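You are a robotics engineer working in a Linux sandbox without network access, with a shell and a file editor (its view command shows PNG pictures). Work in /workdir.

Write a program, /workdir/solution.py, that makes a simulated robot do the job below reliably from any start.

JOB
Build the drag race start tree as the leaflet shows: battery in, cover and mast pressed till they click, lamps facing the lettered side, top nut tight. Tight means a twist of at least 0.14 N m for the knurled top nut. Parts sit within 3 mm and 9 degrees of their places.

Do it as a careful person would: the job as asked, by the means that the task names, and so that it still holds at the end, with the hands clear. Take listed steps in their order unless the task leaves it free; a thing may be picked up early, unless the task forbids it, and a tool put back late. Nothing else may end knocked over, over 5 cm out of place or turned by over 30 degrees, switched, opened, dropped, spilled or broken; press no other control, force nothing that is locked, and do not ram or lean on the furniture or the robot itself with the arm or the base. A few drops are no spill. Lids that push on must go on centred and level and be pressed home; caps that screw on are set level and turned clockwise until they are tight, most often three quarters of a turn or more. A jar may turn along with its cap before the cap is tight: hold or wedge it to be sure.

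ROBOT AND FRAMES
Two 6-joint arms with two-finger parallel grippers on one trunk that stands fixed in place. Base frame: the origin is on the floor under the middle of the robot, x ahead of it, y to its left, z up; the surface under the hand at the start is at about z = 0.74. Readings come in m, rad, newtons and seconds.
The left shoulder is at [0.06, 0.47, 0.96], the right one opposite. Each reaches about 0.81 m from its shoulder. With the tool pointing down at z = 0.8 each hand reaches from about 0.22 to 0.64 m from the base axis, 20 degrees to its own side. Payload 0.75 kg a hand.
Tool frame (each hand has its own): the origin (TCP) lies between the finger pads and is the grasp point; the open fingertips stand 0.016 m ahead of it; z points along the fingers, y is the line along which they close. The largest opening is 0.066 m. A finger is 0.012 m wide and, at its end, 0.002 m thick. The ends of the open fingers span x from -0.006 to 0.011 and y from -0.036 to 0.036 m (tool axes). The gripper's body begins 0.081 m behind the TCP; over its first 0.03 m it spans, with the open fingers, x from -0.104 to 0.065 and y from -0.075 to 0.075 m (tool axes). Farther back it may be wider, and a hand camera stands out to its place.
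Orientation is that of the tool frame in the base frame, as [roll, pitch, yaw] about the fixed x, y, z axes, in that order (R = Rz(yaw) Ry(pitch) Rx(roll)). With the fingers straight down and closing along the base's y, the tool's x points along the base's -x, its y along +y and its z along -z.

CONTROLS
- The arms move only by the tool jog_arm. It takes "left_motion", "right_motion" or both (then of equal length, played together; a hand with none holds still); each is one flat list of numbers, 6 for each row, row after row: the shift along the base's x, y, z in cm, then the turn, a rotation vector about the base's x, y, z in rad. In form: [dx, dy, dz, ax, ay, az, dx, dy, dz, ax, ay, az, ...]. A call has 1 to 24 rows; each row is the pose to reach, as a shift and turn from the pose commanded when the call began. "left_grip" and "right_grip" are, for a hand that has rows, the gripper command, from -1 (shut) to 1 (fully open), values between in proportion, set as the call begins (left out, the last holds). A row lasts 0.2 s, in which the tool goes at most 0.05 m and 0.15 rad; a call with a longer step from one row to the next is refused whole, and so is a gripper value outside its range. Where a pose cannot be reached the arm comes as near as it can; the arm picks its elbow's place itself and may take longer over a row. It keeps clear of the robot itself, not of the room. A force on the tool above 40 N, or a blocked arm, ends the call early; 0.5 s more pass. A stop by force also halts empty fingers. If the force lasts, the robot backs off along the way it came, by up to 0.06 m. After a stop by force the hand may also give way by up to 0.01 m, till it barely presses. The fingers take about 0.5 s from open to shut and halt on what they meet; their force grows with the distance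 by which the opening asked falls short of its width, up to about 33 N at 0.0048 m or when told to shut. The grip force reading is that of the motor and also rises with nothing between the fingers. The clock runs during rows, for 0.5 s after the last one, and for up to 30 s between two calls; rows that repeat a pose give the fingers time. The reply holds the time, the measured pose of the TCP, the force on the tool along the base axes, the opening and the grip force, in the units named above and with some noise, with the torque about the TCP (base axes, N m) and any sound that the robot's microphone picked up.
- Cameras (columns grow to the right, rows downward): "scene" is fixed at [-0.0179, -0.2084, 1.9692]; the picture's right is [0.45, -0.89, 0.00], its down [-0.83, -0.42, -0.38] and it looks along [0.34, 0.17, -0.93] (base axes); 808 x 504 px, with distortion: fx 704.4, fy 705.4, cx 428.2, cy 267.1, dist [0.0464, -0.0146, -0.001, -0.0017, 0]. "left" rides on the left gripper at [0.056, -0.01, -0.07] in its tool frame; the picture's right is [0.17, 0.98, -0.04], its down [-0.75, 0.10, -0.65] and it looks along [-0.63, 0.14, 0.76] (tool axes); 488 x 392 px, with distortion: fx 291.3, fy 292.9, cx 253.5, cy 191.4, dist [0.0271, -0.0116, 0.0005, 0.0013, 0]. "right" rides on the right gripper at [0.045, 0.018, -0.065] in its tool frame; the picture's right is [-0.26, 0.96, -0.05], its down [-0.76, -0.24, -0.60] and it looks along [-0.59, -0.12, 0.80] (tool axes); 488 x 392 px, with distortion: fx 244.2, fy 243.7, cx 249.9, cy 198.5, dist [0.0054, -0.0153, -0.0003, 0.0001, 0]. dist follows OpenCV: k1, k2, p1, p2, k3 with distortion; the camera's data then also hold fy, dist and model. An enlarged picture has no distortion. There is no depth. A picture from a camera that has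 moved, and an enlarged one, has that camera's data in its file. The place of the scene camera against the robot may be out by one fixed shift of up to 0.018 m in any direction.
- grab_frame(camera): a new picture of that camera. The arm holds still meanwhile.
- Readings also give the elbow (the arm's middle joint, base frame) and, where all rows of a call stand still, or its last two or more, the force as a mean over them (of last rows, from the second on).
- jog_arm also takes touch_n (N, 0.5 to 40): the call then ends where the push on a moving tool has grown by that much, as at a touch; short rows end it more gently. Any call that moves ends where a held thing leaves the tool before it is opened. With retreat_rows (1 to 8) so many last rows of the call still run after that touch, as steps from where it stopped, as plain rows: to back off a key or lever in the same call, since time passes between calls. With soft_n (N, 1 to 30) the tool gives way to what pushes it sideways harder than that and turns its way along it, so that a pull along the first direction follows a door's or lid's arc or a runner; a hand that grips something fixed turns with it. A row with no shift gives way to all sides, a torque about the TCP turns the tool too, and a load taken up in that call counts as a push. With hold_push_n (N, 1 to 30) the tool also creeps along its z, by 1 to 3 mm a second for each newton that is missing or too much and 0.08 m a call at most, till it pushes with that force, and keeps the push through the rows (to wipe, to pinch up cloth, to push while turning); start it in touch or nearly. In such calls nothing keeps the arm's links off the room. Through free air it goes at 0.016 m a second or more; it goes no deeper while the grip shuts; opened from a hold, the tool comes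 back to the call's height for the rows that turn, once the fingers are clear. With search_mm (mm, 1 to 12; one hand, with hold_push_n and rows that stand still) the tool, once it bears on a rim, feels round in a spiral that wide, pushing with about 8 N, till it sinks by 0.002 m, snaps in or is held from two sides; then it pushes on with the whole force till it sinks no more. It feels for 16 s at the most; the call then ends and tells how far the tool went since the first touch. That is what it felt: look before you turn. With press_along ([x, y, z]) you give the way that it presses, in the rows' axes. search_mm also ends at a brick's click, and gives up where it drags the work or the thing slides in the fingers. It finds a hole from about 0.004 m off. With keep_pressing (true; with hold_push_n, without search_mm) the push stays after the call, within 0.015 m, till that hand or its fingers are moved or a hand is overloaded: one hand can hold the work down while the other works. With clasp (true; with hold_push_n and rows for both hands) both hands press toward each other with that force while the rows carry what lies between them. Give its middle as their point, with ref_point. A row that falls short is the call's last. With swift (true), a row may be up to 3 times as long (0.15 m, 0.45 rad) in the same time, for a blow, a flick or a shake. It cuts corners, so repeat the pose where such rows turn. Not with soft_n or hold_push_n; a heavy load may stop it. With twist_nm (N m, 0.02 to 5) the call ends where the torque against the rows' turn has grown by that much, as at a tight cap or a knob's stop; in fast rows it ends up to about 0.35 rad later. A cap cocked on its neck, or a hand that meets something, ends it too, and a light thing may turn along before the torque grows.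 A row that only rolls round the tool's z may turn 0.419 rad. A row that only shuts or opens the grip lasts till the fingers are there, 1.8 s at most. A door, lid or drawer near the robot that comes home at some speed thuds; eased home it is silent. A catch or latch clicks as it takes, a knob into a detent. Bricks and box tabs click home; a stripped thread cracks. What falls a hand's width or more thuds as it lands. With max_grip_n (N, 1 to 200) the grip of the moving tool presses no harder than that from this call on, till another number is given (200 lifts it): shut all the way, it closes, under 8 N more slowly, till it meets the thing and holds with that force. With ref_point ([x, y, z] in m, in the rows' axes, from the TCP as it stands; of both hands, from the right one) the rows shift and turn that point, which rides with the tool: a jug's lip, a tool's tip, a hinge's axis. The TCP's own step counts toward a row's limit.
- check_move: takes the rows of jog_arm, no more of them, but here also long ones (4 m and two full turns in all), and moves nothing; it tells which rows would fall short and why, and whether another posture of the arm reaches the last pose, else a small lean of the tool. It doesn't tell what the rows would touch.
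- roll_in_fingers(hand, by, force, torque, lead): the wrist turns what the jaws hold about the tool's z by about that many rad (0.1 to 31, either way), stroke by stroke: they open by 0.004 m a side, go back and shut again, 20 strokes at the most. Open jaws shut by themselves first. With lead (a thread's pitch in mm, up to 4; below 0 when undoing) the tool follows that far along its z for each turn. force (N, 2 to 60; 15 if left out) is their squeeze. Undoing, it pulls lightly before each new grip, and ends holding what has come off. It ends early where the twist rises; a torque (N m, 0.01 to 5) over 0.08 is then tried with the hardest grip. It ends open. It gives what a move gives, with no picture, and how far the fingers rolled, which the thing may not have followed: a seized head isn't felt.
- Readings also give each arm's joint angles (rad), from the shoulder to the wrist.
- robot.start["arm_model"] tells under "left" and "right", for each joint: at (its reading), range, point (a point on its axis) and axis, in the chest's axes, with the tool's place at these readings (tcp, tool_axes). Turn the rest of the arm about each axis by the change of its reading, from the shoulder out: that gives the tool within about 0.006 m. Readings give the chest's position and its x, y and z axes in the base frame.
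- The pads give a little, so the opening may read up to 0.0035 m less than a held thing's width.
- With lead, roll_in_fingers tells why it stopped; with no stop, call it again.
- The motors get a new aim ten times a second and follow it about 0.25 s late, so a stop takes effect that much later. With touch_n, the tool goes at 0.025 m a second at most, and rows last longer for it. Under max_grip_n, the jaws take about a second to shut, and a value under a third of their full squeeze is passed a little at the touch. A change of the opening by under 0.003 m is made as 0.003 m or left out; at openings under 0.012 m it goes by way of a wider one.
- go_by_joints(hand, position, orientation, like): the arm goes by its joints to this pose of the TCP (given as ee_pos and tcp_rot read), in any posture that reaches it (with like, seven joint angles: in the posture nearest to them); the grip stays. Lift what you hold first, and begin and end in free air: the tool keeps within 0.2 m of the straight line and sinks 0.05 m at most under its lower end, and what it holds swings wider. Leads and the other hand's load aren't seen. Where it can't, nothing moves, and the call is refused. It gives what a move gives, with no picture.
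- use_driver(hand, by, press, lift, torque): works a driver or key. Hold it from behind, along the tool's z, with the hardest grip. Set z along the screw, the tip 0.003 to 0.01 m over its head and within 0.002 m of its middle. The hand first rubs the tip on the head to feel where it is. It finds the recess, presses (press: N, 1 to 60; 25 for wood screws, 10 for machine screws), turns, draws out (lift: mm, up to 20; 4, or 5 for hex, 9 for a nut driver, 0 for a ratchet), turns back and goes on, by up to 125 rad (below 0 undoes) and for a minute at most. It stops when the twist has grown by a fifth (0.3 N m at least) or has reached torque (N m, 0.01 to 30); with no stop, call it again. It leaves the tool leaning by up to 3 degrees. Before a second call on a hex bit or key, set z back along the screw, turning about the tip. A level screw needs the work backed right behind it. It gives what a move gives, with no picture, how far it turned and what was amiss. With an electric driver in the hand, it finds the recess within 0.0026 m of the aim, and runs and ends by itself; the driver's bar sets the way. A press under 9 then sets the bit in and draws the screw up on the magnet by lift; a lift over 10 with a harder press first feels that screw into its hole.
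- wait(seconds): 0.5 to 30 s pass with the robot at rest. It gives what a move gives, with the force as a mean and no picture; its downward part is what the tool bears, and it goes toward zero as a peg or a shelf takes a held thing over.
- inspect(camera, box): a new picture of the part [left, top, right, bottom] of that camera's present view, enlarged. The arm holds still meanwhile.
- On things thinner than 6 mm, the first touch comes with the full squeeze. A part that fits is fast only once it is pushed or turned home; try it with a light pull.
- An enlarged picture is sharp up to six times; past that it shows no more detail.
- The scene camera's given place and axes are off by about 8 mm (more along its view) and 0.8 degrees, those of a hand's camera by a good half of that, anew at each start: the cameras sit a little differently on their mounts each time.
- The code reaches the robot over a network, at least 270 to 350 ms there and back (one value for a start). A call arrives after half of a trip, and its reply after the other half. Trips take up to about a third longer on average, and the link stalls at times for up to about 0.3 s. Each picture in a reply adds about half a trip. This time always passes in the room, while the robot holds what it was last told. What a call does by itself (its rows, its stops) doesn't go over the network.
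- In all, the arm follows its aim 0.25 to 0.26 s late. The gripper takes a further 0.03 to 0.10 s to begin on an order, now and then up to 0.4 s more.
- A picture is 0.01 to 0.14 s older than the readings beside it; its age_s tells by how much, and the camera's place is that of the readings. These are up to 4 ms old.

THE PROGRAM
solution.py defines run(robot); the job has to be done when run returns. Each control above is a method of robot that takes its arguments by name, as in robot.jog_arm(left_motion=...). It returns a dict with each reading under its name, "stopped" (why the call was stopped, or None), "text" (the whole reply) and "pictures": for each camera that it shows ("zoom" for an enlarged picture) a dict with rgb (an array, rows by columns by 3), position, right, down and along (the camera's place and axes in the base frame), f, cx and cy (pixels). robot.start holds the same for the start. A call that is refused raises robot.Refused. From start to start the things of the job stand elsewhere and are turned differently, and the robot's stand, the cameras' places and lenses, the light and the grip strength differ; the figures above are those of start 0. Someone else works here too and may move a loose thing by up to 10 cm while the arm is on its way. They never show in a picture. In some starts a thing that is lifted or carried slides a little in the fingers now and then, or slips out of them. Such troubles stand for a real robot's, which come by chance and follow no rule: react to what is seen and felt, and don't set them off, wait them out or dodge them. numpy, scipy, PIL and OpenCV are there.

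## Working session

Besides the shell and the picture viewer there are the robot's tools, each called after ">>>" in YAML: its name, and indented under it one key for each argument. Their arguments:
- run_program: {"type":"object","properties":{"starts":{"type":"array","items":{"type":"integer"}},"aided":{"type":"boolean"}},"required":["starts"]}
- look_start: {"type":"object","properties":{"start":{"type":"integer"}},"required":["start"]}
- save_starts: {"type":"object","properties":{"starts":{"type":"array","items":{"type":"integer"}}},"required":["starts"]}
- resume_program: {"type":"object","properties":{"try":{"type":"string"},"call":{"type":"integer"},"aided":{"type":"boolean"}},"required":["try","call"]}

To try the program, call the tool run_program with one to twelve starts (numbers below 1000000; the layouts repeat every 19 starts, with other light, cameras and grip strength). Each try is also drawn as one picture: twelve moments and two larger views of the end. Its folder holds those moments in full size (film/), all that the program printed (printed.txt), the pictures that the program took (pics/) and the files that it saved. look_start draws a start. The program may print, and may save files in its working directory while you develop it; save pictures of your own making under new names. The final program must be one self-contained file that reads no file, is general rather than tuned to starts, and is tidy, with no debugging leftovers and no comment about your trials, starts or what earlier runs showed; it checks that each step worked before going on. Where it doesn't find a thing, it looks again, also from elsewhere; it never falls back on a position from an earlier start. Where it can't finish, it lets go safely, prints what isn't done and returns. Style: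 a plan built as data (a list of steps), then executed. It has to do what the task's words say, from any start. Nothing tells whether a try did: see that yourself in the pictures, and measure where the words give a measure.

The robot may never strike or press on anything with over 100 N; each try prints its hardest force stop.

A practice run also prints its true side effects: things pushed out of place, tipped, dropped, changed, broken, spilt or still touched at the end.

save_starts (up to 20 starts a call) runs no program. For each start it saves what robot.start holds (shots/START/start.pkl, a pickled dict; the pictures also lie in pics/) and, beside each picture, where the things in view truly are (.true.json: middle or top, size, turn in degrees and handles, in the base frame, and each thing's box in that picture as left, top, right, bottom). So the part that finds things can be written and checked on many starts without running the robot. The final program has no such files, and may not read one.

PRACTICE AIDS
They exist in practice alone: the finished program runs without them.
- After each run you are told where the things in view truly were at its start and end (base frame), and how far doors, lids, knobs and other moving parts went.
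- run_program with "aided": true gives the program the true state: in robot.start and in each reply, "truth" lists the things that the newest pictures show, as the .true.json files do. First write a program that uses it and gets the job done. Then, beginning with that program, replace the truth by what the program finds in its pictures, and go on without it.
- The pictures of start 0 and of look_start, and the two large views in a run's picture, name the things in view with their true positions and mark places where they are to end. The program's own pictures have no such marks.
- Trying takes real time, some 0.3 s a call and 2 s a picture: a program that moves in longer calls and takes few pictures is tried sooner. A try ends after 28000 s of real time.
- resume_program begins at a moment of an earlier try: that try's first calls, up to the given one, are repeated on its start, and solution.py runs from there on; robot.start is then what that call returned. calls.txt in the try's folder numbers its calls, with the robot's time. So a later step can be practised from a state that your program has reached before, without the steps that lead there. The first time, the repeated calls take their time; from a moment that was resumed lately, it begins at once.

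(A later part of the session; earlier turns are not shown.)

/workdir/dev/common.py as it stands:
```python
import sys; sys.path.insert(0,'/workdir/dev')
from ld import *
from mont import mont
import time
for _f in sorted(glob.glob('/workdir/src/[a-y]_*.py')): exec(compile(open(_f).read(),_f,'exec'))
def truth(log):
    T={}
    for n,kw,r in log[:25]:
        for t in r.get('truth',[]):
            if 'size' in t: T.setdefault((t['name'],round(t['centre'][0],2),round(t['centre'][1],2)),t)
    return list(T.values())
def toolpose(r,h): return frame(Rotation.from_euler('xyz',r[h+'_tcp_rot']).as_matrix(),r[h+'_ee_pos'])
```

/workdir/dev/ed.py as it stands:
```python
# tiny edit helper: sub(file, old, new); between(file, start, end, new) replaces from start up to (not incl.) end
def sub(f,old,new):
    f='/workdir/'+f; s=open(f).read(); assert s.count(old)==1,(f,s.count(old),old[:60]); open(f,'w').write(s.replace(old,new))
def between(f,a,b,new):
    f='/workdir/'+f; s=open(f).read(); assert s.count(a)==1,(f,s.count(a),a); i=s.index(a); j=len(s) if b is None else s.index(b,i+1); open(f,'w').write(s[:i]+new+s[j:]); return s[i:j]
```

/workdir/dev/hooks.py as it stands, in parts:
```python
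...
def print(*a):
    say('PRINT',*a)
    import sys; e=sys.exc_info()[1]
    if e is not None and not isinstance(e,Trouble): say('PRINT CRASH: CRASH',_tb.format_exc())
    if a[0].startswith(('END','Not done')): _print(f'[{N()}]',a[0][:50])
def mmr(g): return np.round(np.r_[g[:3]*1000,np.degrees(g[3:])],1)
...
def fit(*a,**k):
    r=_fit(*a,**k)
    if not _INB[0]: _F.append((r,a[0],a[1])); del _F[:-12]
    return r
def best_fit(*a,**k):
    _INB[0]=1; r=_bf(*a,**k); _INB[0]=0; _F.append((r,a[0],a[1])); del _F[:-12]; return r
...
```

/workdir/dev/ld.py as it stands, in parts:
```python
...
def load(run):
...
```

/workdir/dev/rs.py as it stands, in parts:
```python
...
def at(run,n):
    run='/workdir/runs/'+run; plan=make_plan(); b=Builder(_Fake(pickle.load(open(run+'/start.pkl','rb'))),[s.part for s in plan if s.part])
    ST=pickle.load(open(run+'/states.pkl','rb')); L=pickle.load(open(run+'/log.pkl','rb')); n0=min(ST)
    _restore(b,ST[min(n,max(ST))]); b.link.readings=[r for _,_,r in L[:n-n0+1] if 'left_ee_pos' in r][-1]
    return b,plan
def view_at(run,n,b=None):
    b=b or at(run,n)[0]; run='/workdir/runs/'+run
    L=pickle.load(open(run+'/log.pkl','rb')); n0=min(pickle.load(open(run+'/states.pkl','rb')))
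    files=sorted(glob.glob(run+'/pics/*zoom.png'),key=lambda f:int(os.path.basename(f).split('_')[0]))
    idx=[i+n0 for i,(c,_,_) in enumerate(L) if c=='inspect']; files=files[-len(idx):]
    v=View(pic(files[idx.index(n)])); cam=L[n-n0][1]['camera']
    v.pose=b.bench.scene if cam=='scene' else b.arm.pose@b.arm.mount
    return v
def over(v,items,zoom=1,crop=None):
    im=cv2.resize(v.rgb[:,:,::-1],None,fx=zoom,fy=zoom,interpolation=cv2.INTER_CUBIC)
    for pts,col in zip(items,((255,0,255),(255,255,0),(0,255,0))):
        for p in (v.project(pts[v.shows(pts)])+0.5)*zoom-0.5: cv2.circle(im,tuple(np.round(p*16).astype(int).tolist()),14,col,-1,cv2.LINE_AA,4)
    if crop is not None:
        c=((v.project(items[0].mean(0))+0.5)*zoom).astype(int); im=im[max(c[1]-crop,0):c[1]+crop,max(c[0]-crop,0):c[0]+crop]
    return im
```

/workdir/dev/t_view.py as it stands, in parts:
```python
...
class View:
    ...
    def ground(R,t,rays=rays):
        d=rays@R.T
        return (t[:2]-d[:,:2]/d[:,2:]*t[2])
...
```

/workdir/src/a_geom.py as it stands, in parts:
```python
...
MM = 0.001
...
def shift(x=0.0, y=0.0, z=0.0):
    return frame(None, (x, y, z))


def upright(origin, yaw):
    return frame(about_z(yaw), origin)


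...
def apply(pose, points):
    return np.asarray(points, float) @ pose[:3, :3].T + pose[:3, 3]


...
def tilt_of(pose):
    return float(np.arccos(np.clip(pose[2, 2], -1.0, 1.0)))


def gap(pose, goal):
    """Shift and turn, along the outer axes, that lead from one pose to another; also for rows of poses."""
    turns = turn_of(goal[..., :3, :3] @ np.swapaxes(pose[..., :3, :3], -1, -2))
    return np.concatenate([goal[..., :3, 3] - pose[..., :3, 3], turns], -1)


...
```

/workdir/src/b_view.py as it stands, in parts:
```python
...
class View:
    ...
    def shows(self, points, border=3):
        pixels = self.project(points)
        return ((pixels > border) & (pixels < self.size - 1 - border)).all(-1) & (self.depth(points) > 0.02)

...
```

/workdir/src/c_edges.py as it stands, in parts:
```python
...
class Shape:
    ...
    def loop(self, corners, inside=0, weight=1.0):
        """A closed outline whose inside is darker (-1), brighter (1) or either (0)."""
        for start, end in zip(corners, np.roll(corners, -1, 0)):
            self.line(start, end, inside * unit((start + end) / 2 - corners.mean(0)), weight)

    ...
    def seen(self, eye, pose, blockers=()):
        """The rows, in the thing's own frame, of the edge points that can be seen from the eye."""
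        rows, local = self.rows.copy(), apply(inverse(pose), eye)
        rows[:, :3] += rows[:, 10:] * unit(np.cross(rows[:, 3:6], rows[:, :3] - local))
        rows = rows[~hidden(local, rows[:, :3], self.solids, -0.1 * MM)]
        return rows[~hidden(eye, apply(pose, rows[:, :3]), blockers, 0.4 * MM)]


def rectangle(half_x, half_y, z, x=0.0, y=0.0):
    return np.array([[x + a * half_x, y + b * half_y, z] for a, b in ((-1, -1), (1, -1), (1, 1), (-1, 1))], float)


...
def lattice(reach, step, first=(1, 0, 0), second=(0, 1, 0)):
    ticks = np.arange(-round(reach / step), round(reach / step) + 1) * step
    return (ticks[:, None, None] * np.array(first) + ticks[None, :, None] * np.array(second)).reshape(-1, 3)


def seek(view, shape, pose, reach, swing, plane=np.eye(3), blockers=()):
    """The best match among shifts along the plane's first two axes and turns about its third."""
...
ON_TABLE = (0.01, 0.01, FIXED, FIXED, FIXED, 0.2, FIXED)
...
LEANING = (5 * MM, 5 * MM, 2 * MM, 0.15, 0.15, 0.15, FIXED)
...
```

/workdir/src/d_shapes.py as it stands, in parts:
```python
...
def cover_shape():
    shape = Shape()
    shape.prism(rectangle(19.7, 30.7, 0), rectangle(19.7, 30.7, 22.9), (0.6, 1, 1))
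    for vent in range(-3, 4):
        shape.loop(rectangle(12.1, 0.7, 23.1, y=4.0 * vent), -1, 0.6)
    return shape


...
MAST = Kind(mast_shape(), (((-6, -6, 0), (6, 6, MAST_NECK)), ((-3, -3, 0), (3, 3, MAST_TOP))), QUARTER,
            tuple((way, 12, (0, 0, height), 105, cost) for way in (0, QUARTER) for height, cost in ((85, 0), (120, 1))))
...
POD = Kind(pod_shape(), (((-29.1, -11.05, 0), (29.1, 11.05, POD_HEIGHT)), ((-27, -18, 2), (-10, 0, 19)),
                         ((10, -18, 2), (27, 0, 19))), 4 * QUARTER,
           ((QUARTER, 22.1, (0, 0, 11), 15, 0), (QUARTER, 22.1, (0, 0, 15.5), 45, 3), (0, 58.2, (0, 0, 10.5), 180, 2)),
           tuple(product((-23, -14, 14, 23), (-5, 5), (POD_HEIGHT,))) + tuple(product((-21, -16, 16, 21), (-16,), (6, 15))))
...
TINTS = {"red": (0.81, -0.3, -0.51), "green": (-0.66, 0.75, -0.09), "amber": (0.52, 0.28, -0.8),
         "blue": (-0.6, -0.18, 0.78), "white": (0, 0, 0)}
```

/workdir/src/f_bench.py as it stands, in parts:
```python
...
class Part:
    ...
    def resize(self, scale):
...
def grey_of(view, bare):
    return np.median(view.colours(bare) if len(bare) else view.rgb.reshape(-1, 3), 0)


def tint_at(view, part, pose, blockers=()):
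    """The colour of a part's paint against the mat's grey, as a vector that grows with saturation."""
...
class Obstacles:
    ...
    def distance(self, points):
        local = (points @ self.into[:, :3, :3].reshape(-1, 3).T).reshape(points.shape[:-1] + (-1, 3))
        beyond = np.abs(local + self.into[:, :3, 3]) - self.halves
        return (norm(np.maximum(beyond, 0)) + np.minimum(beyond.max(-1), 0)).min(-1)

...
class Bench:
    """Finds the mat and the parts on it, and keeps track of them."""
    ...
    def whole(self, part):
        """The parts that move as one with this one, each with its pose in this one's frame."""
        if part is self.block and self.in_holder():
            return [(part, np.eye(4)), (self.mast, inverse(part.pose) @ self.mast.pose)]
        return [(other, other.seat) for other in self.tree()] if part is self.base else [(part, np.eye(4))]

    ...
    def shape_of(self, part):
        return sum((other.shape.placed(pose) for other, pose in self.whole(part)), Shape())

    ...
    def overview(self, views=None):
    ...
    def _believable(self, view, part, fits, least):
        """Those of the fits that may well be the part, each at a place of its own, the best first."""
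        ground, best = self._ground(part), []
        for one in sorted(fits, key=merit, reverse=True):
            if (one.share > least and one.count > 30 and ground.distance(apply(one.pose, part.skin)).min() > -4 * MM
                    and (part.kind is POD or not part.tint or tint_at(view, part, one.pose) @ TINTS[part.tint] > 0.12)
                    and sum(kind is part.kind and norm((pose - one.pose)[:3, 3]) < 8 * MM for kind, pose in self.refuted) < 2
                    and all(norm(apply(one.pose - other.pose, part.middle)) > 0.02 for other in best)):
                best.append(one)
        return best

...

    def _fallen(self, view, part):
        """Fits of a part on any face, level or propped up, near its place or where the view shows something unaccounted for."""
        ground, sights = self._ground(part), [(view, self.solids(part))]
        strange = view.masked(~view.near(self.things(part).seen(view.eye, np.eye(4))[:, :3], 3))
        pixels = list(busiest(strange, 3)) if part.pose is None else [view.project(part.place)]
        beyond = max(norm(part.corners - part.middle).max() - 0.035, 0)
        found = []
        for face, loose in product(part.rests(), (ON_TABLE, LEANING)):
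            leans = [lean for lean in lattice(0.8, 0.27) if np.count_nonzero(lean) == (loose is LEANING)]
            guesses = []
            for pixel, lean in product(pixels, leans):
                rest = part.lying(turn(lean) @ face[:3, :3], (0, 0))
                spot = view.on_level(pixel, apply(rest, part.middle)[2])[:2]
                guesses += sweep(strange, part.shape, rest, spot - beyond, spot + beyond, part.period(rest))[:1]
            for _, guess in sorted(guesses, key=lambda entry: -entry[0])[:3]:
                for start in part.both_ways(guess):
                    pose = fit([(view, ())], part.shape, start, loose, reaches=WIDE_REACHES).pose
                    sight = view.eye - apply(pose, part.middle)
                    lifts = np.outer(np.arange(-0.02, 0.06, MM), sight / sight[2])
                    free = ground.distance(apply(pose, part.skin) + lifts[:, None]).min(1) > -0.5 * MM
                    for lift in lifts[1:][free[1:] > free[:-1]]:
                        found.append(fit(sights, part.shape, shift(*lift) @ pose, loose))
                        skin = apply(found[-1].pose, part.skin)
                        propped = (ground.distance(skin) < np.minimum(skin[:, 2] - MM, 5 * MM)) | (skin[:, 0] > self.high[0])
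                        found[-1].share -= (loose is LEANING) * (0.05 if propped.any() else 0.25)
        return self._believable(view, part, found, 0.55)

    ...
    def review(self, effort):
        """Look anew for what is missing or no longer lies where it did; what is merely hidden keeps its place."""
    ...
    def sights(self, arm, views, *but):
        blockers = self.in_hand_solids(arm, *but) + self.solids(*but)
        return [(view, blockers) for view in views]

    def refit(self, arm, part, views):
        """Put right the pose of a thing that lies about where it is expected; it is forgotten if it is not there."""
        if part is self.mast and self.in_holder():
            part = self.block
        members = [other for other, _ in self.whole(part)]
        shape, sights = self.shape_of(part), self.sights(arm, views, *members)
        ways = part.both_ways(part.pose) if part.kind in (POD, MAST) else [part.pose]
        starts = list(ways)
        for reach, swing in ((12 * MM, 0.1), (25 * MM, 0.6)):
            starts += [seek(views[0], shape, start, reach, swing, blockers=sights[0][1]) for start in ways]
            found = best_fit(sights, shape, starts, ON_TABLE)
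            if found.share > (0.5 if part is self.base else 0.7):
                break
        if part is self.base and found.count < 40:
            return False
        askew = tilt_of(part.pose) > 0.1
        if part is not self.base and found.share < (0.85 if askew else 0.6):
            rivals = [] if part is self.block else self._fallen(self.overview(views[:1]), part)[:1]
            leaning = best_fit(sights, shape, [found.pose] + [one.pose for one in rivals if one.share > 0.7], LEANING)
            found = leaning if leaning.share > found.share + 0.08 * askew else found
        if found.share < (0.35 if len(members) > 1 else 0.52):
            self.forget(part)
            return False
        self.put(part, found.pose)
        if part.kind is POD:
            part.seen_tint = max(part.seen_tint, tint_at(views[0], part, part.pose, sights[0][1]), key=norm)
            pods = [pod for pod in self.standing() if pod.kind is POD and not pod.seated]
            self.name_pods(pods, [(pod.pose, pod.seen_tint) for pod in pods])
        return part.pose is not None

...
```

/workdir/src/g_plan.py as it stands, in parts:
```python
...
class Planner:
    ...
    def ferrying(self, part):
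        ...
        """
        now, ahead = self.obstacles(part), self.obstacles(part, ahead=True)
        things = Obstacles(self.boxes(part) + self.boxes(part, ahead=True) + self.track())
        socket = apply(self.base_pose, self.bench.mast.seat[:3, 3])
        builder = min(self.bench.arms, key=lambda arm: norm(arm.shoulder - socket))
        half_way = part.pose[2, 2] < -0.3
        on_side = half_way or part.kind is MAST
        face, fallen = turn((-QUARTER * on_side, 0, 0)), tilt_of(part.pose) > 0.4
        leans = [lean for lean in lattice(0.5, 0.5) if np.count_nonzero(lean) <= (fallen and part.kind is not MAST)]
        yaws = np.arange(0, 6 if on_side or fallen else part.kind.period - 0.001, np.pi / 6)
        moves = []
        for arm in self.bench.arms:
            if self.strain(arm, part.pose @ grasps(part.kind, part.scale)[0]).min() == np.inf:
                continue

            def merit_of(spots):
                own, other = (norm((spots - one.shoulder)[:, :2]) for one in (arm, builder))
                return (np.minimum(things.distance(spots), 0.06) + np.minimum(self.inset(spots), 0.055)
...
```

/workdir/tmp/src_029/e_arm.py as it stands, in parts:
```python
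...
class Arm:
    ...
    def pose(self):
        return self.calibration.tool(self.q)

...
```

```bash
cd /workdir && dev/tq 031_start223 154 400 | grep -E "PICK|refit|SETD|PRINT|held|gripped" | sed -E 's/( [0-9.-]+\/[0-9]+){3,}( [0-9.-]+\/[0-9]+)/ ..\2/' | head -40;  dev/tq 031_start230 220 420 | grep -E "PICK|refit|SETD|PRINT|held|gripped" | sed -E 's/( [0-9.-]+\/[0-9]+){3,}( [0-9.-]+\/[0-9]+)/ ..\2/' | head -24; echo; dev/tq 031_start213 40 170 | grep -v -e learn -e cand | sed -E 's/( [0-9.-]+\/[0-9]+){3,}( [0-9.-]+\/[0-9]+)/ ..\2/' | head -70
```

```text
[154] PRINT x: DROP tumble cover 0.09 1.1
[155] PRINT press the cover on till it clicks: dropped
[170] PICK cover right w39 tilt165 cost23.5
[174] refit cover True 0.88/109 [0.1 -0.2 -0. 0. 0. -0.3]
[179] gripped w 36.6 33.1
[180] SETDOWN cover [22. -30.7 14.5 -28.4 64.5 -95.9]
[183] held cover 0.98/119 0.98/119 [0.9 -0.1 0.4 -0.2 0.5 -0.2]
[190] refit cover True .. 0.62/190 [-12.5 5. -0.2 1.9 
[190] PICK cover right w39 tilt105 cost15.0
[193] refit cover True .. 0.64/183 [-15. 7.6 4. 1.3 -
[193] PRINT press the cover on till it clicks: the cover lies otherwise than it seemed
[196] PICK cover right w39 tilt105 cost15.2
[198] refit cover True .. 0.95/136 [0.5 1.1 -18.8 -3
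[198] PRINT press the cover on till it clicks: the cover lies otherwise than it seemed
[201] PICK cover right w39 tilt165 cost23.6
[205] refit cover True 0.86/127 [-0.3 0.3 0. 0. 0. 0.]
[210] gripped w 36.7 32.5
[211] SETDOWN cover [27.3 -4. 15.1 78.9 -45.8 155.1]
[214] held cover 0.98/119 0.98/119 [-0.6 -0.2 0.2 -0.3 0.2 -0.4]
[221] refit cover True .. 0.64/190 [-8. 2.4 -2.8 2. -0
[221] PICK cover right w39 tilt105 cost15.0
[224] refit cover True .. 0.66/190 [-1.3 -2.8 -0.3 
[230] PRINT press the cover on till it clicks: the fingers do not hold the cover
[244] PICK cover right w39 tilt165 cost23.6
[248] refit cover True .. 0.77/125 [0.1 -0.2 -0. -0
[253] gripped w 36.6 32.5
[254] SETDOWN cover [27.3 -3.8 14.5 79.5 -45.7 154.6]
[257] held cover 0.97/119 0.98/119 [-1.1 -0.2 1. -0.1 -1.5 0.]
[264] refit cover True .. 0.64/190 [-9.6 3.8 -1.5 1.2 -
[264] PICK cover right w39 tilt105 cost15.3
[267] refit cover True .. 0.68/151 [-6.2 -0.4 -0.9 
[271] PRINT press the cover on till it clicks: the fingers do not hold the cover
[285] PICK cover right w39 tilt165 cost23.6
[289] refit cover True .. 0.84/136 [0.1 -0.1 -0. 0. 
[295] gripped w 36.6 33.5
[296] SETDOWN cover [28. -34.9 14.5 79.5 -45.9 154.8]
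[299] held cover 0.99/120 0.99/120 [0.4 -0.1 5.4 -0.2 0.9 0.1]
[307] refit cover True .. 0.85/136 [-29.3 13.5 -15.6 -
[307] PICK cover right w39 tilt165 cost23.7
[310] refit cover True 0.96/129 [0.5 -0.5 0. -0. -0. -0.1]
[220] PRINT x: DROP cover [350. -101. 46.]
[221] PRINT press the cover on till it clicks: dropped
[237] PICK cover right w39 tilt150 cost22.9
[240] refit cover True .. 0.88/185 [0.4 0.2 -0. 0. 0.
[246] gripped w 35.0 32.9
[247] SETDOWN cover [62.7 80.8 3.5 -41.5 -52.1 118.9]
[250] held cover 0.98/132 0.98/135 [-0.7 -0.5 1.3 0.6 0.6 0.7]
[257] refit cover True .. 0.69/190 [13.3 2.9 -0. 0. -0
[257] PICK cover right w39 tilt120 cost16.5
[259] refit cover True .. 0.62/190 [-1.3 0.2 -0. 0. -0
[267] PRINT press the cover on till it clicks: the fingers do not hold the cover
[283] PICK cover right w39 tilt165 cost23.9
[287] refit cover True .. 0.85/190 [-0.1 -0.1 -0. -0.
[293] gripped w 35.0 32.8
[294] SETDOWN cover [-47.4 5.6 13.9 78. 20.9 -131.4]
[297] held cover 0.95/147 0.95/147 [0.4 -0.4 1.5 0.4 0.1 0.4]
[304] refit cover True .. 0.62/190 [7.7 8.3 -0. 0. 0. 
[304] PICK cover right w39 tilt120 cost16.5
[307] refit cover True .. 0.82/138 [17.6 6.1 -13.8 79.
[307] PRINT press the cover on till it clicks: the cover lies otherwise than it seemed
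[310] PICK cover right w39 tilt165 cost23.5
[314] refit cover True 0.93/190 [-0.2 0. -0. 0. -0. -0.3]
[320] gripped w 35.0 32.9
[321] SETDOWN cover [-5.1 -14.4 13.8 79.3 45.5 -154.5]

[45] refit battery False .. 0.22/210 None
[45] PRINT lay the battery in its bay: the battery is not to be seen where it was
[48] SEARCH
[56] find: missing ['battery'] scale 1.044
[59] find: missing ['battery'] scale 1.044
[61] find: missing ['battery'] scale 1.044
[64] find: missing ['battery'] scale 1.044
[69] find: missing ['battery'] scale 1.044
[71] find: missing ['battery'] scale 1.044
[74] find: missing [] scale 1.044
[74] PICK battery left w26 tilt0 cost2.3
[81] refit battery True 0.88/233 [-0. 0. 0. 0. 0. 0.]
[86] home_in 4 calls [-0.1 -0.7 0.6 0.2 0.1 0.1]
[88] gripped w 26.5 33.0
[92] held battery 0.84/391 0.84/391 [0.4 0.2 0.4 -0.1 1.2 -0.2]
[92] refit base True 0.85/876 [-0. 0.8 -0. 0. 0. -0.1]
[92] mouth 0.88/532 [0. 0. -0.1]
[99] home_in 6 calls [-0.4 -0.4 0.4 -0.1 0.3 -0.]
[100] lower [-0.4 -0.4 2.5 -0.3 0. -0.2] F [2. -2.8 5.7] w 26.5
[101] WIGGLE [-1.4 0.1 1.1 -0.3 0.1 -0.] F [-5.2 2.9 4.6] w 26.5
[102] lower [-1.4 0.1 1.1 -0.3 0.1 -0.] F [-4.5 2.3 5.5] w 26.5
[103] press 6 [-1.4 0.1 0. -0.4 0.1 -0.] F [-4.3 2. 5.1] w 26.5
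[108] refit base True 0.72/534 [-0.1 0.1 -0. 0. 0. 0.1]
[108] SEAT battery 0.70/457 0.75/456 [-2.5 -0. 0.9 0.3 1.6 0.]
[108] PRINT lay the battery in its bay: the battery does not sit in its place
[111] SEARCH
[111] PICK battery left w26 tilt0 cost2.2
[113] refit battery True 0.68/227 0.68/227 [0.3 0. 0. 0. 0. 0.]
[118] home_in 4 calls [0.8 0.3 0.6 -0.2 -0.2 -0.1]
[120] gripped w 26.5 33.0
[124] held battery 0.82/388 0.82/388 [-0.1 -0.1 0.9 1.1 -0.9 -0.2]
[124] refit base True 0.86/858 [-3.1 2.4 -0. 0. 0. -1.1]
[124] mouth 0.90/501 [0. 0. -0.2]
[129] home_in 4 calls [0.2 0.2 -0.6 -0. 0. 0.]
[130] lower [0.3 0.2 4.4 -0.1 -0.1 -0.1] F [-6.5 3.4 8.3] w 26.5
[131] WIGGLE [-0.4 0.7 4.5 0. 0.1 -0.2] F [6.6 -5.1 10.] w 26.5
[132] WIGGLE [-2.4 -1.1 1.2 0.1 0.2 -0.6] F [7.4 -5.8 6.3] w 26.5
[133] lower [-2.6 -0.9 0.7 0.1 0.2 -0.6] F [4.9 -4.6 8.5] w 26.5
[134] press 6 [-2.7 -0.9 -0. 0.2 0.4 -0.6] F [-8.2 5.3 8.9] w 26.5
[139] refit base True 0.75/487 [-0.1 0.1 -0. 0. 0. 0.]
[139] SEAT battery 0.50/462 0.74/433 [-3.8 -0.7 1.8 2.6 1.9 -0.1]
[139] PRINT lay the battery in its bay: the battery does not sit in its place
[142] SEARCH
[142] PICK battery left w26 tilt0 cost2.2
[144] refit battery True 0.72/215 [0.3 -0.1 0. 0. 0. -0.3]
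[148] home_in 3 calls [0.6 -0.2 0.8 -0. 0.2 -0.]
[150] gripped w 26.5 33.2
[154] held battery 0.82/389 0.82/389 [-0.3 -0.2 1.3 1.4 -0.2 -0.1]
[154] refit base True 0.84/870 [-1.3 0.4 -0. 0. 0. -1.1]
[154] mouth 0.88/523 [0. 0. -0.2]
[157] home_in 2 calls [0.2 0. -0.9 0.3 -0.2 -0.]
[158] lower [0.6 -0.3 2. 0.2 -0.4 -0.] F [-0.5 -1.6 6.3] w 26.5
[159] WIGGLE [0.3 -0.6 0.9 0. -0.5 0.1] F [-4.7 4. 5.3] w 26.5
[160] lower [0.3 -0.6 0.9 0. -0.5 0.1] F [-5.6 4.4 7.3] w 26.5
[161] press 6 [0.5 -0.7 0.9 0. -0.5 0.1] F [7.4 -5.1 10.5] w 26.5
[166] refit base True 0.74/540 [-0.1 0.1 -0. 0. 0. 0.1]
[166] SEAT battery 0.76/466 [0.8 0.3 0.7 0.4 -1.4 -0.]
[166] ===== press the cover on till it clicks t=567
[166] SEARCH
[166] PICK cover right w39 tilt15 cost5.7
```

```bash
cd /workdir && cat > tmp/e.py <<'EOF'
import pickle,glob,re,numpy as np
for d in sorted(glob.glob('/workdir/runs/02[789]_start*')+glob.glob('/workdir/runs/03*_start*')):
    try: L=pickle.load(open(d+'/log.pkl','rb'))
    except: continue
    F=[]
    for m in re.finditer(r'\[(\d+)\]\s+home_in (\d+) calls',open(d+'/trace.txt').read()):
        n,c=map(int,m.groups())
        for k in range(n-c+1,n+1):
            h='left' if 'left_motion' in L[k][1] else 'right'; F.append(L[k][2][h+'_ft_force'][2])
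    if F: print(d[-12:-9]+'/'+d[-3:],'%.1f/%.1f'%(np.median(F),max(F)),end='  ')
EOF
python3 tmp/e.py; python3 - <<'EOF'
import cv2,numpy as np
d='/workdir/runs/031_start213/'
a=cv2.imread(d+'dbg_0056_find.jpg'); a=cv2.resize(a,None,fx=500/a.shape[0],fy=500/a.shape[0],interpolation=cv2.INTER_AREA)
ims=[a]+[cv2.resize(cv2.imread(d+f),(622,500)) for f in ('dbg_0108_seat.jpg','dbg_0108_refit_base.jpg')]
cv2.imwrite('/workdir/tmp/b.png',np.hstack(ims))
EOF
```

```text
027/204 3.1/4.9  027/205 3.0/4.6  027/207 3.0/24.9  027/208 3.0/5.0  027/211 3.3/4.4  027/212 3.0/5.3  027/216 21.7/24.3  027/217 3.2/4.4  027/218 3.0/4.3  027/220 3.1/4.6  028/208 3.3/4.5  028/209 2.8/4.4  028/210 3.2/4.5  028/213 3.3/4.9  028/214 3.0/4.2  028/215 3.4/4.7  028/216 3.3/4.7  028/218 3.2/4.5  028/219 3.0/4.2  029/206 3.0/3.6  029/218 3.1/4.4  029/219 3.0/4.9  029/221 3.2/5.0  029/223 3.1/4.7  029/226 3.2/10.4  029/230 3.2/4.6  029/236 3.1/4.5  029/237 3.1/4.5  029/238 3.2/4.4  030/208 3.3/4.5  030/210 3.6/4.3  030/213 3.2/4.3  030/214 3.0/4.4  030/215 3.5/4.3  030/221 3.5/4.3  030/223 3.2/4.4  030/230 3.2/3.9  031/208 3.0/11.4  031/210 3.0/4.4  031/213 3.1/4.5  031/214 3.0/4.2  031/215 3.6/4.6  031/221 3.3/3.9  031/223 3.1/4.5  031/230 3.2/4.5  
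```

View /workdir/tmp/b.png

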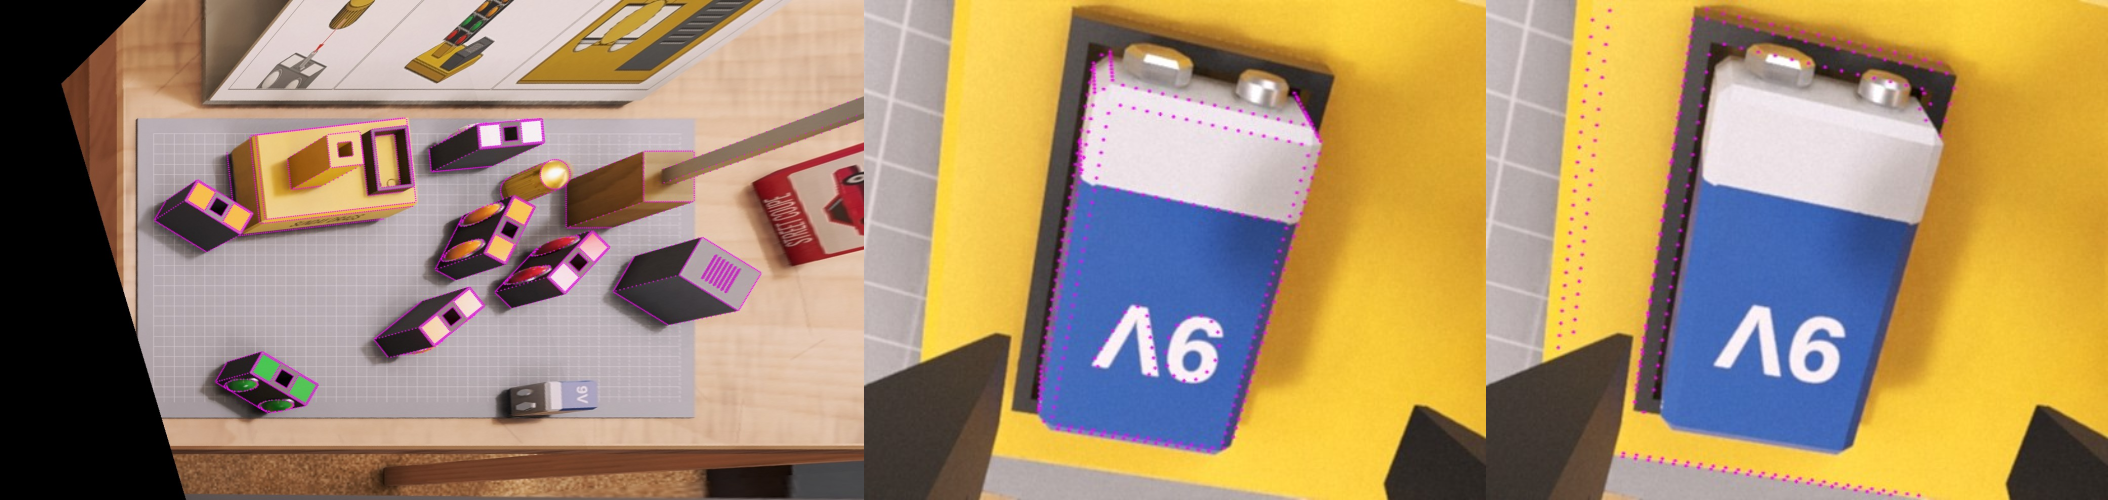

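```bash
cd /workdir && cat > tmp/e.py <<'EOF'
exec(open('/workdir/dev/rs.py').read())
run='031_start213'; L=pickle.load(open(f'runs/{run}/log.pkl','rb'))
ims=[]
for n in (108,139):
    b,_=at(run,n-1); B=b.bench; vs=[view_at(run,k,b) for k in (n-1,n)]
    S=B.sights(b.arm,vs,B.base); sh=B.shape_of(B.base)
    f0=best_fit(S,sh,[B.base.pose],ON_TABLE); print(n,'plain',f0.share,f0.count,mmr(gap(B.base.pose,f0.pose)))
    R=[fit(S,sh,shift(*o)@B.base.pose@upright((0,0,0),y),ON_TABLE) for o in lattice(0.004,0.002) for y in(-0.03,0,0.03)]
    R.sort(key=lambda f:-f.share)
    for f in R[:3]: print('   ',f.share,f.count,mmr(gap(B.base.pose,f.pose)))
    print('   seek',mmr(gap(B.base.pose,seek(vs[0],sh,B.base.pose,12*MM,0.1,blockers=S[0][1]))))
    ims.append(over(vs[0],[apply(f.pose,sh.seen(vs[0].eye,f.pose,S[0][1])[:,:3]) for f in (f0,R[0])],zoom=2))
cv2.imwrite('tmp/b.png',np.hstack(ims))
n=56; b,_=at(run,n-1); B=b.bench
idx=[i for i in range(n+1) if L[i][0]=='inspect' and L[i][1]['camera']=='scene']; whole=[k for k in range(len(idx)) if L[idx[k]][1]['box'][2]-L[idx[k]][1]['box'][0]>800]
B.first_views=[view_at(run,i,b) for i in idx[:whole[1]]]; B._scene_views=lambda _:[view_at(run,i,b) for i in idx[whole[-1]:]]
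_b=Bench._believable
def bb(s,v,p,fits,least):
    print('  ',p.name,least,[('%.2f/%d'%(f.share,f.count),np.round(apply(f.pose,p.middle)*1000).tolist(),round(tint_at(v,p,f.pose)@TINTS['blue'],2)) for f in sorted(fits,key=merit)[::-1][:2]]); return _b(s,v,p,fits,least)
Bench._believable=bb; B.review(1)
EOF
python3 tmp/e.py
```

```text
108 plain 0.7187790257991911 534.1 [-0.1  0.1 -0.   0.   0.   0.1]
    0.7187790257991911 534.1 [-0.1  0.1 -0.   0.   0.   0.1]
    0.6352040751748637 506.9 [ 0.5  0.2 -0.  -0.   0.   0.6]
    0.5906681170089156 534.1 [-0.8 -0.   0.   0.  -0.  -0.3]
   seek [0. 0. 0. 0. 0. 0.]
139 plain 0.7480441251900855 487.7 [-0.1  0.1 -0.   0.   0.   0. ]
    0.7480441251900855 487.7 [-0.1  0.1 -0.   0.   0.   0. ]
    0.5994466748972831 452.9 [ 0.3  0.3 -0.  -0.   0.   0.7]
    0.5800297280999568 477.09999999999997 [-0.6  0.1  0.  -0.  -0.  -0.6]
   seek [0. 0. 0. 0. 0. 0.]
   battery 0.6 [('0.80/224', [265.0, -39.0, 9.0], np.float64(-0.09)), ('0.41/224', [265.0, -40.0, 9.0], np.float64(-0.09))]
   battery 0.55 [('0.80/224', [265.0, -39.0, 9.0], np.float64(-0.09)), ('0.69/136', [265.0, -39.0, 9.0], np.float64(-0.09))]
   battery 0 []
```

View /workdir/tmp/b.png

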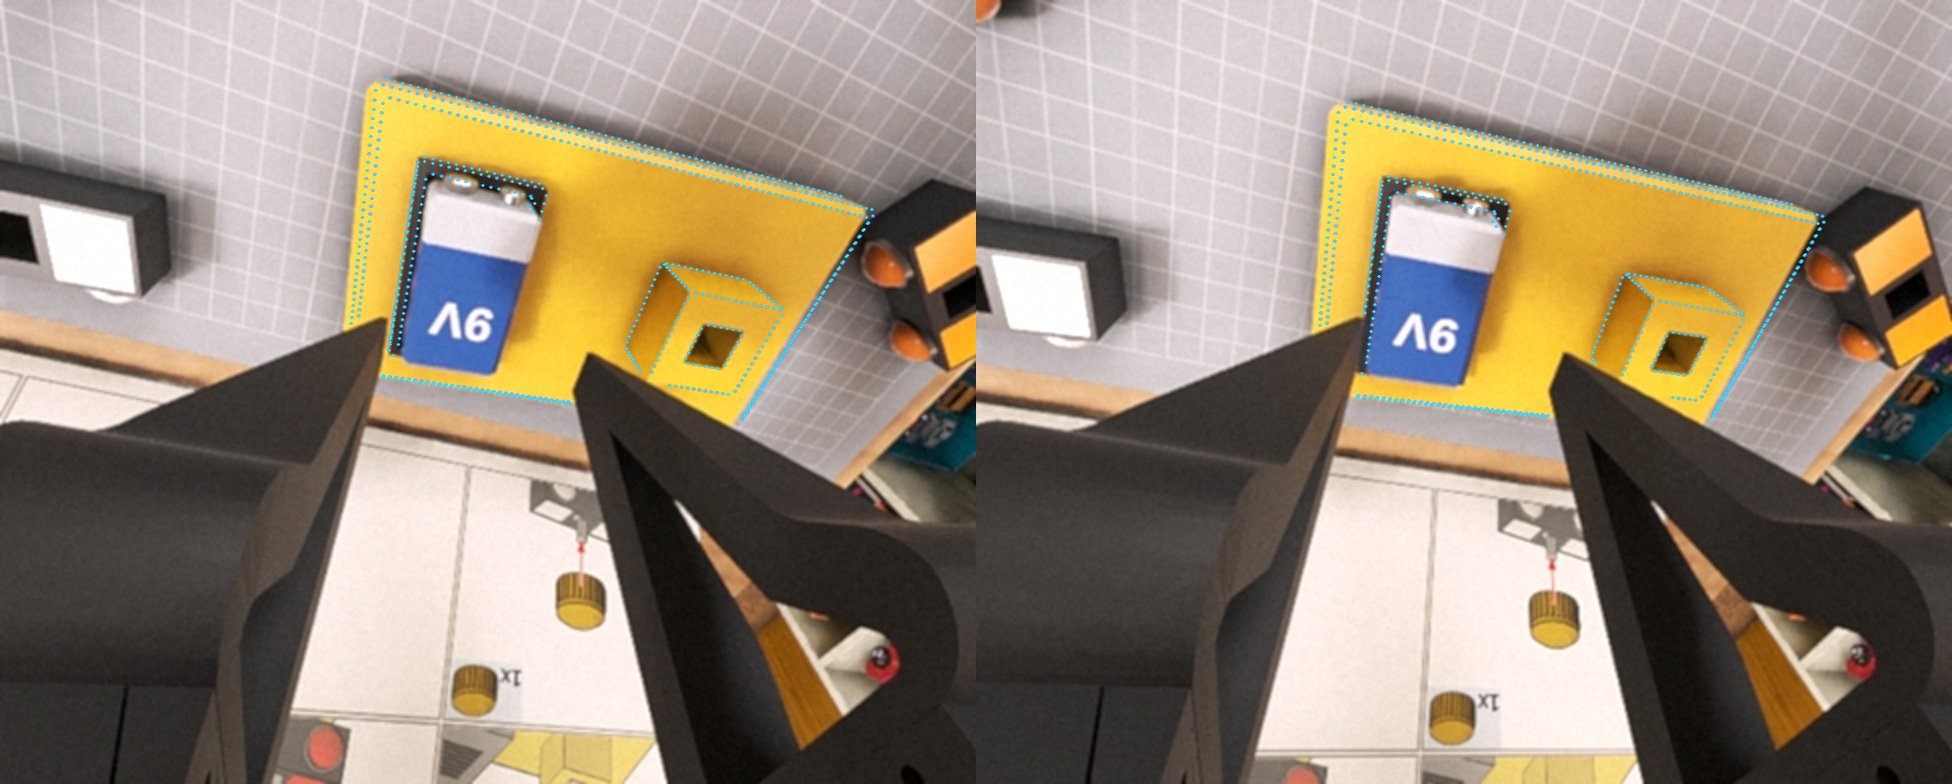

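```bash
cd /workdir && cat > tmp/e.py <<'EOF'
exec(open('/workdir/dev/ed.py').read())
F='src/f_bench.py'; G='src/g_plan.py'
sub('src/d_shapes.py','''    for vent in range(-3, 4):''','''    shape.loop(rectangle(16.7, 27.7, 0))
    for vent in range(-3, 4):''')
sub(G,'''        leans = [lean for lean in lattice(0.5, 0.5) if np.count_nonzero(lean) <= (fallen and part.kind is not MAST)]
''','''        leans = np.array([(0, 0, 0), (0.5, 0, 0), (-0.5, 0, 0), (0, 0.5, 0), (0, -0.5, 0)])
        leans = leans[:1 if part.kind is MAST or not fallen else 2 if half_way else None]
''')
sub(F,'''            if (one.share > least and one.count > 30 and ground.distance(apply(one.pose, part.skin)).min() > -4 * MM
                    and (part.kind is POD or not part.tint or tint_at(view, part, one.pose) @ TINTS[part.tint] > 0.12)
''','''            by_shape = part.kind is POD or not part.tint or (one.share > 0.72 and one.count > 180)
            if (one.share > least and one.count > 30 and ground.distance(apply(one.pose, part.skin)).min() > -4 * MM
                    and (by_shape or tint_at(view, part, one.pose) @ TINTS[part.tint] > 0.12)
''')
sub(F,'    def _fallen(self, view, part):','    def _fallen(self, view, part, least=0.55):')
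sub(F,'return self._believable(view, part, found, 0.55)','return self._believable(view, part, found, least)')
between(F,'        askew = tilt_of(part.pose) > 0.1','        if found.share < (0.35 if','''        if part is not self.base and found.share < (0.85 if tilt_of(part.pose) > 0.1 else 0.6):
            rivals = [best_fit(sights, shape, [found.pose], LEANING)]
            if part is not self.block:
                rivals += [best_fit(sights, shape, [one.pose], ON_TABLE) for one in self._fallen(self.overview(views[:1]), part, 0.7)]
            found = max(found, *rivals, key=lambda one: one.share + 0.05 * (one is found))
''')
EOF
python3 tmp/e.py; cat > dev/t46.py <<'EOF'
# replay refit: run n name ...
exec(open('/workdir/dev/rs.py').read())
ims=[]
for a in sys.argv[2:]:
    run,n=a.split(':'); n=int(n); b,_=at(run,n-1); B=b.bench; p=[p for p in B.parts if p.name==sys.argv[1]][0]
    b2,_=at(run,n); b.arm.calibration=b2.arm.calibration; v=view_at(run,n,b); v.cache['grey']=grey_of(v,B.bare[v.shows(B.bare)])
    t=time.time(); ok=B.refit(b.arm,p,[v])
    if ok:
        f=fit(B.sights(b.arm,[v],p),p.shape,p.pose,ON_TABLE); print(a,'%.2f/%d'%(f.share,f.count),p.pose[2,:3].round(2),'%.0fs'%(time.time()-t))
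        ims.append(cv2.resize(over(v,[apply(p.pose,p.shape.seen(v.eye,p.pose)[:,:3])],crop=120),(240,240)))
    else: print(a,'lost'); ims.append(cv2.resize(v.rgb[:,:,::-1],(240,240)))
cv2.imwrite('tmp/b.png',np.hstack(ims))
EOF
OMP_NUM_THREADS=1 python3 dev/t46.py cover 031_start223:{190,221,264,307} 031_start230:{257,304,240}
```

```text
031_start223:190 0.87/253 [ 0.  0. -1.] 9s
031_start223:221 0.91/253 [ 0.  0. -1.] 10s
031_start223:264 0.89/253 [ 0.  0. -1.] 9s
031_start223:307 0.90/253 [ 0.  0. -1.] 10s
031_start230:257 lost
031_start230:304 0.52/306 [-0.01 -0.89 -0.46] 8s
031_start230:240 0.90/302 [-0.39  0.18 -0.91] 8s
```

View /workdir/tmp/b.png

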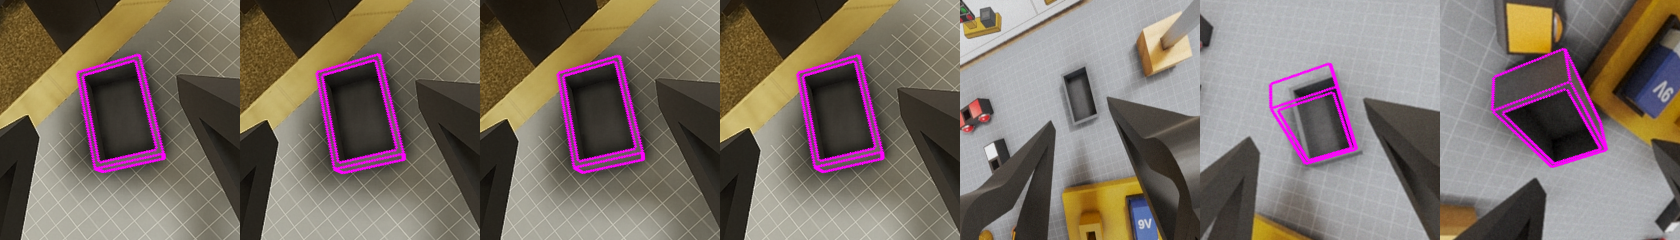

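```bash
cd /workdir && cat > tmp/e.py <<'EOF'
exec(open('/workdir/dev/ed.py').read())
F='src/f_bench.py'
between(F,'            rivals = [best_fit(sights, shape, [found.pose], LEANING)]','            found = max(found, *rivals','''            tipped = [] if part is self.block else self._fallen(self.overview(views[:1]), part, max(found.share, 0.55))
            rivals = [best_fit(sights, shape, [one.pose], LEANING if one is found else ON_TABLE) for one in (found, *tipped)]
''')
EOF
python3 tmp/e.py; OMP_NUM_THREADS=1 python3 dev/t46.py cover 031_start223:190 031_start230:{257,304}; OMP_NUM_THREADS=1 python3 dev/t46.py battery 031_start213:45 031_start208:92;  OMP_NUM_THREADS=1 python3 dev/t46.py cover 031_start221:117; OMP_NUM_THREADS=1 python3 dev/t46.py "red pod" 031_start214:174;  OMP_NUM_THREADS=1 python3 dev/t46.py "amber pod" 031_start230:61; dev/build.sh
```

```text
031_start223:190 0.87/253 [ 0.  0. -1.] 9s
031_start230:257 lost
031_start230:304 0.73/306 [ 0. -0. -1.] 9s
031_start213:45 lost
031_start208:92 lost
031_start221:117 lost
031_start214:174 lost
031_start230:61 lost
```

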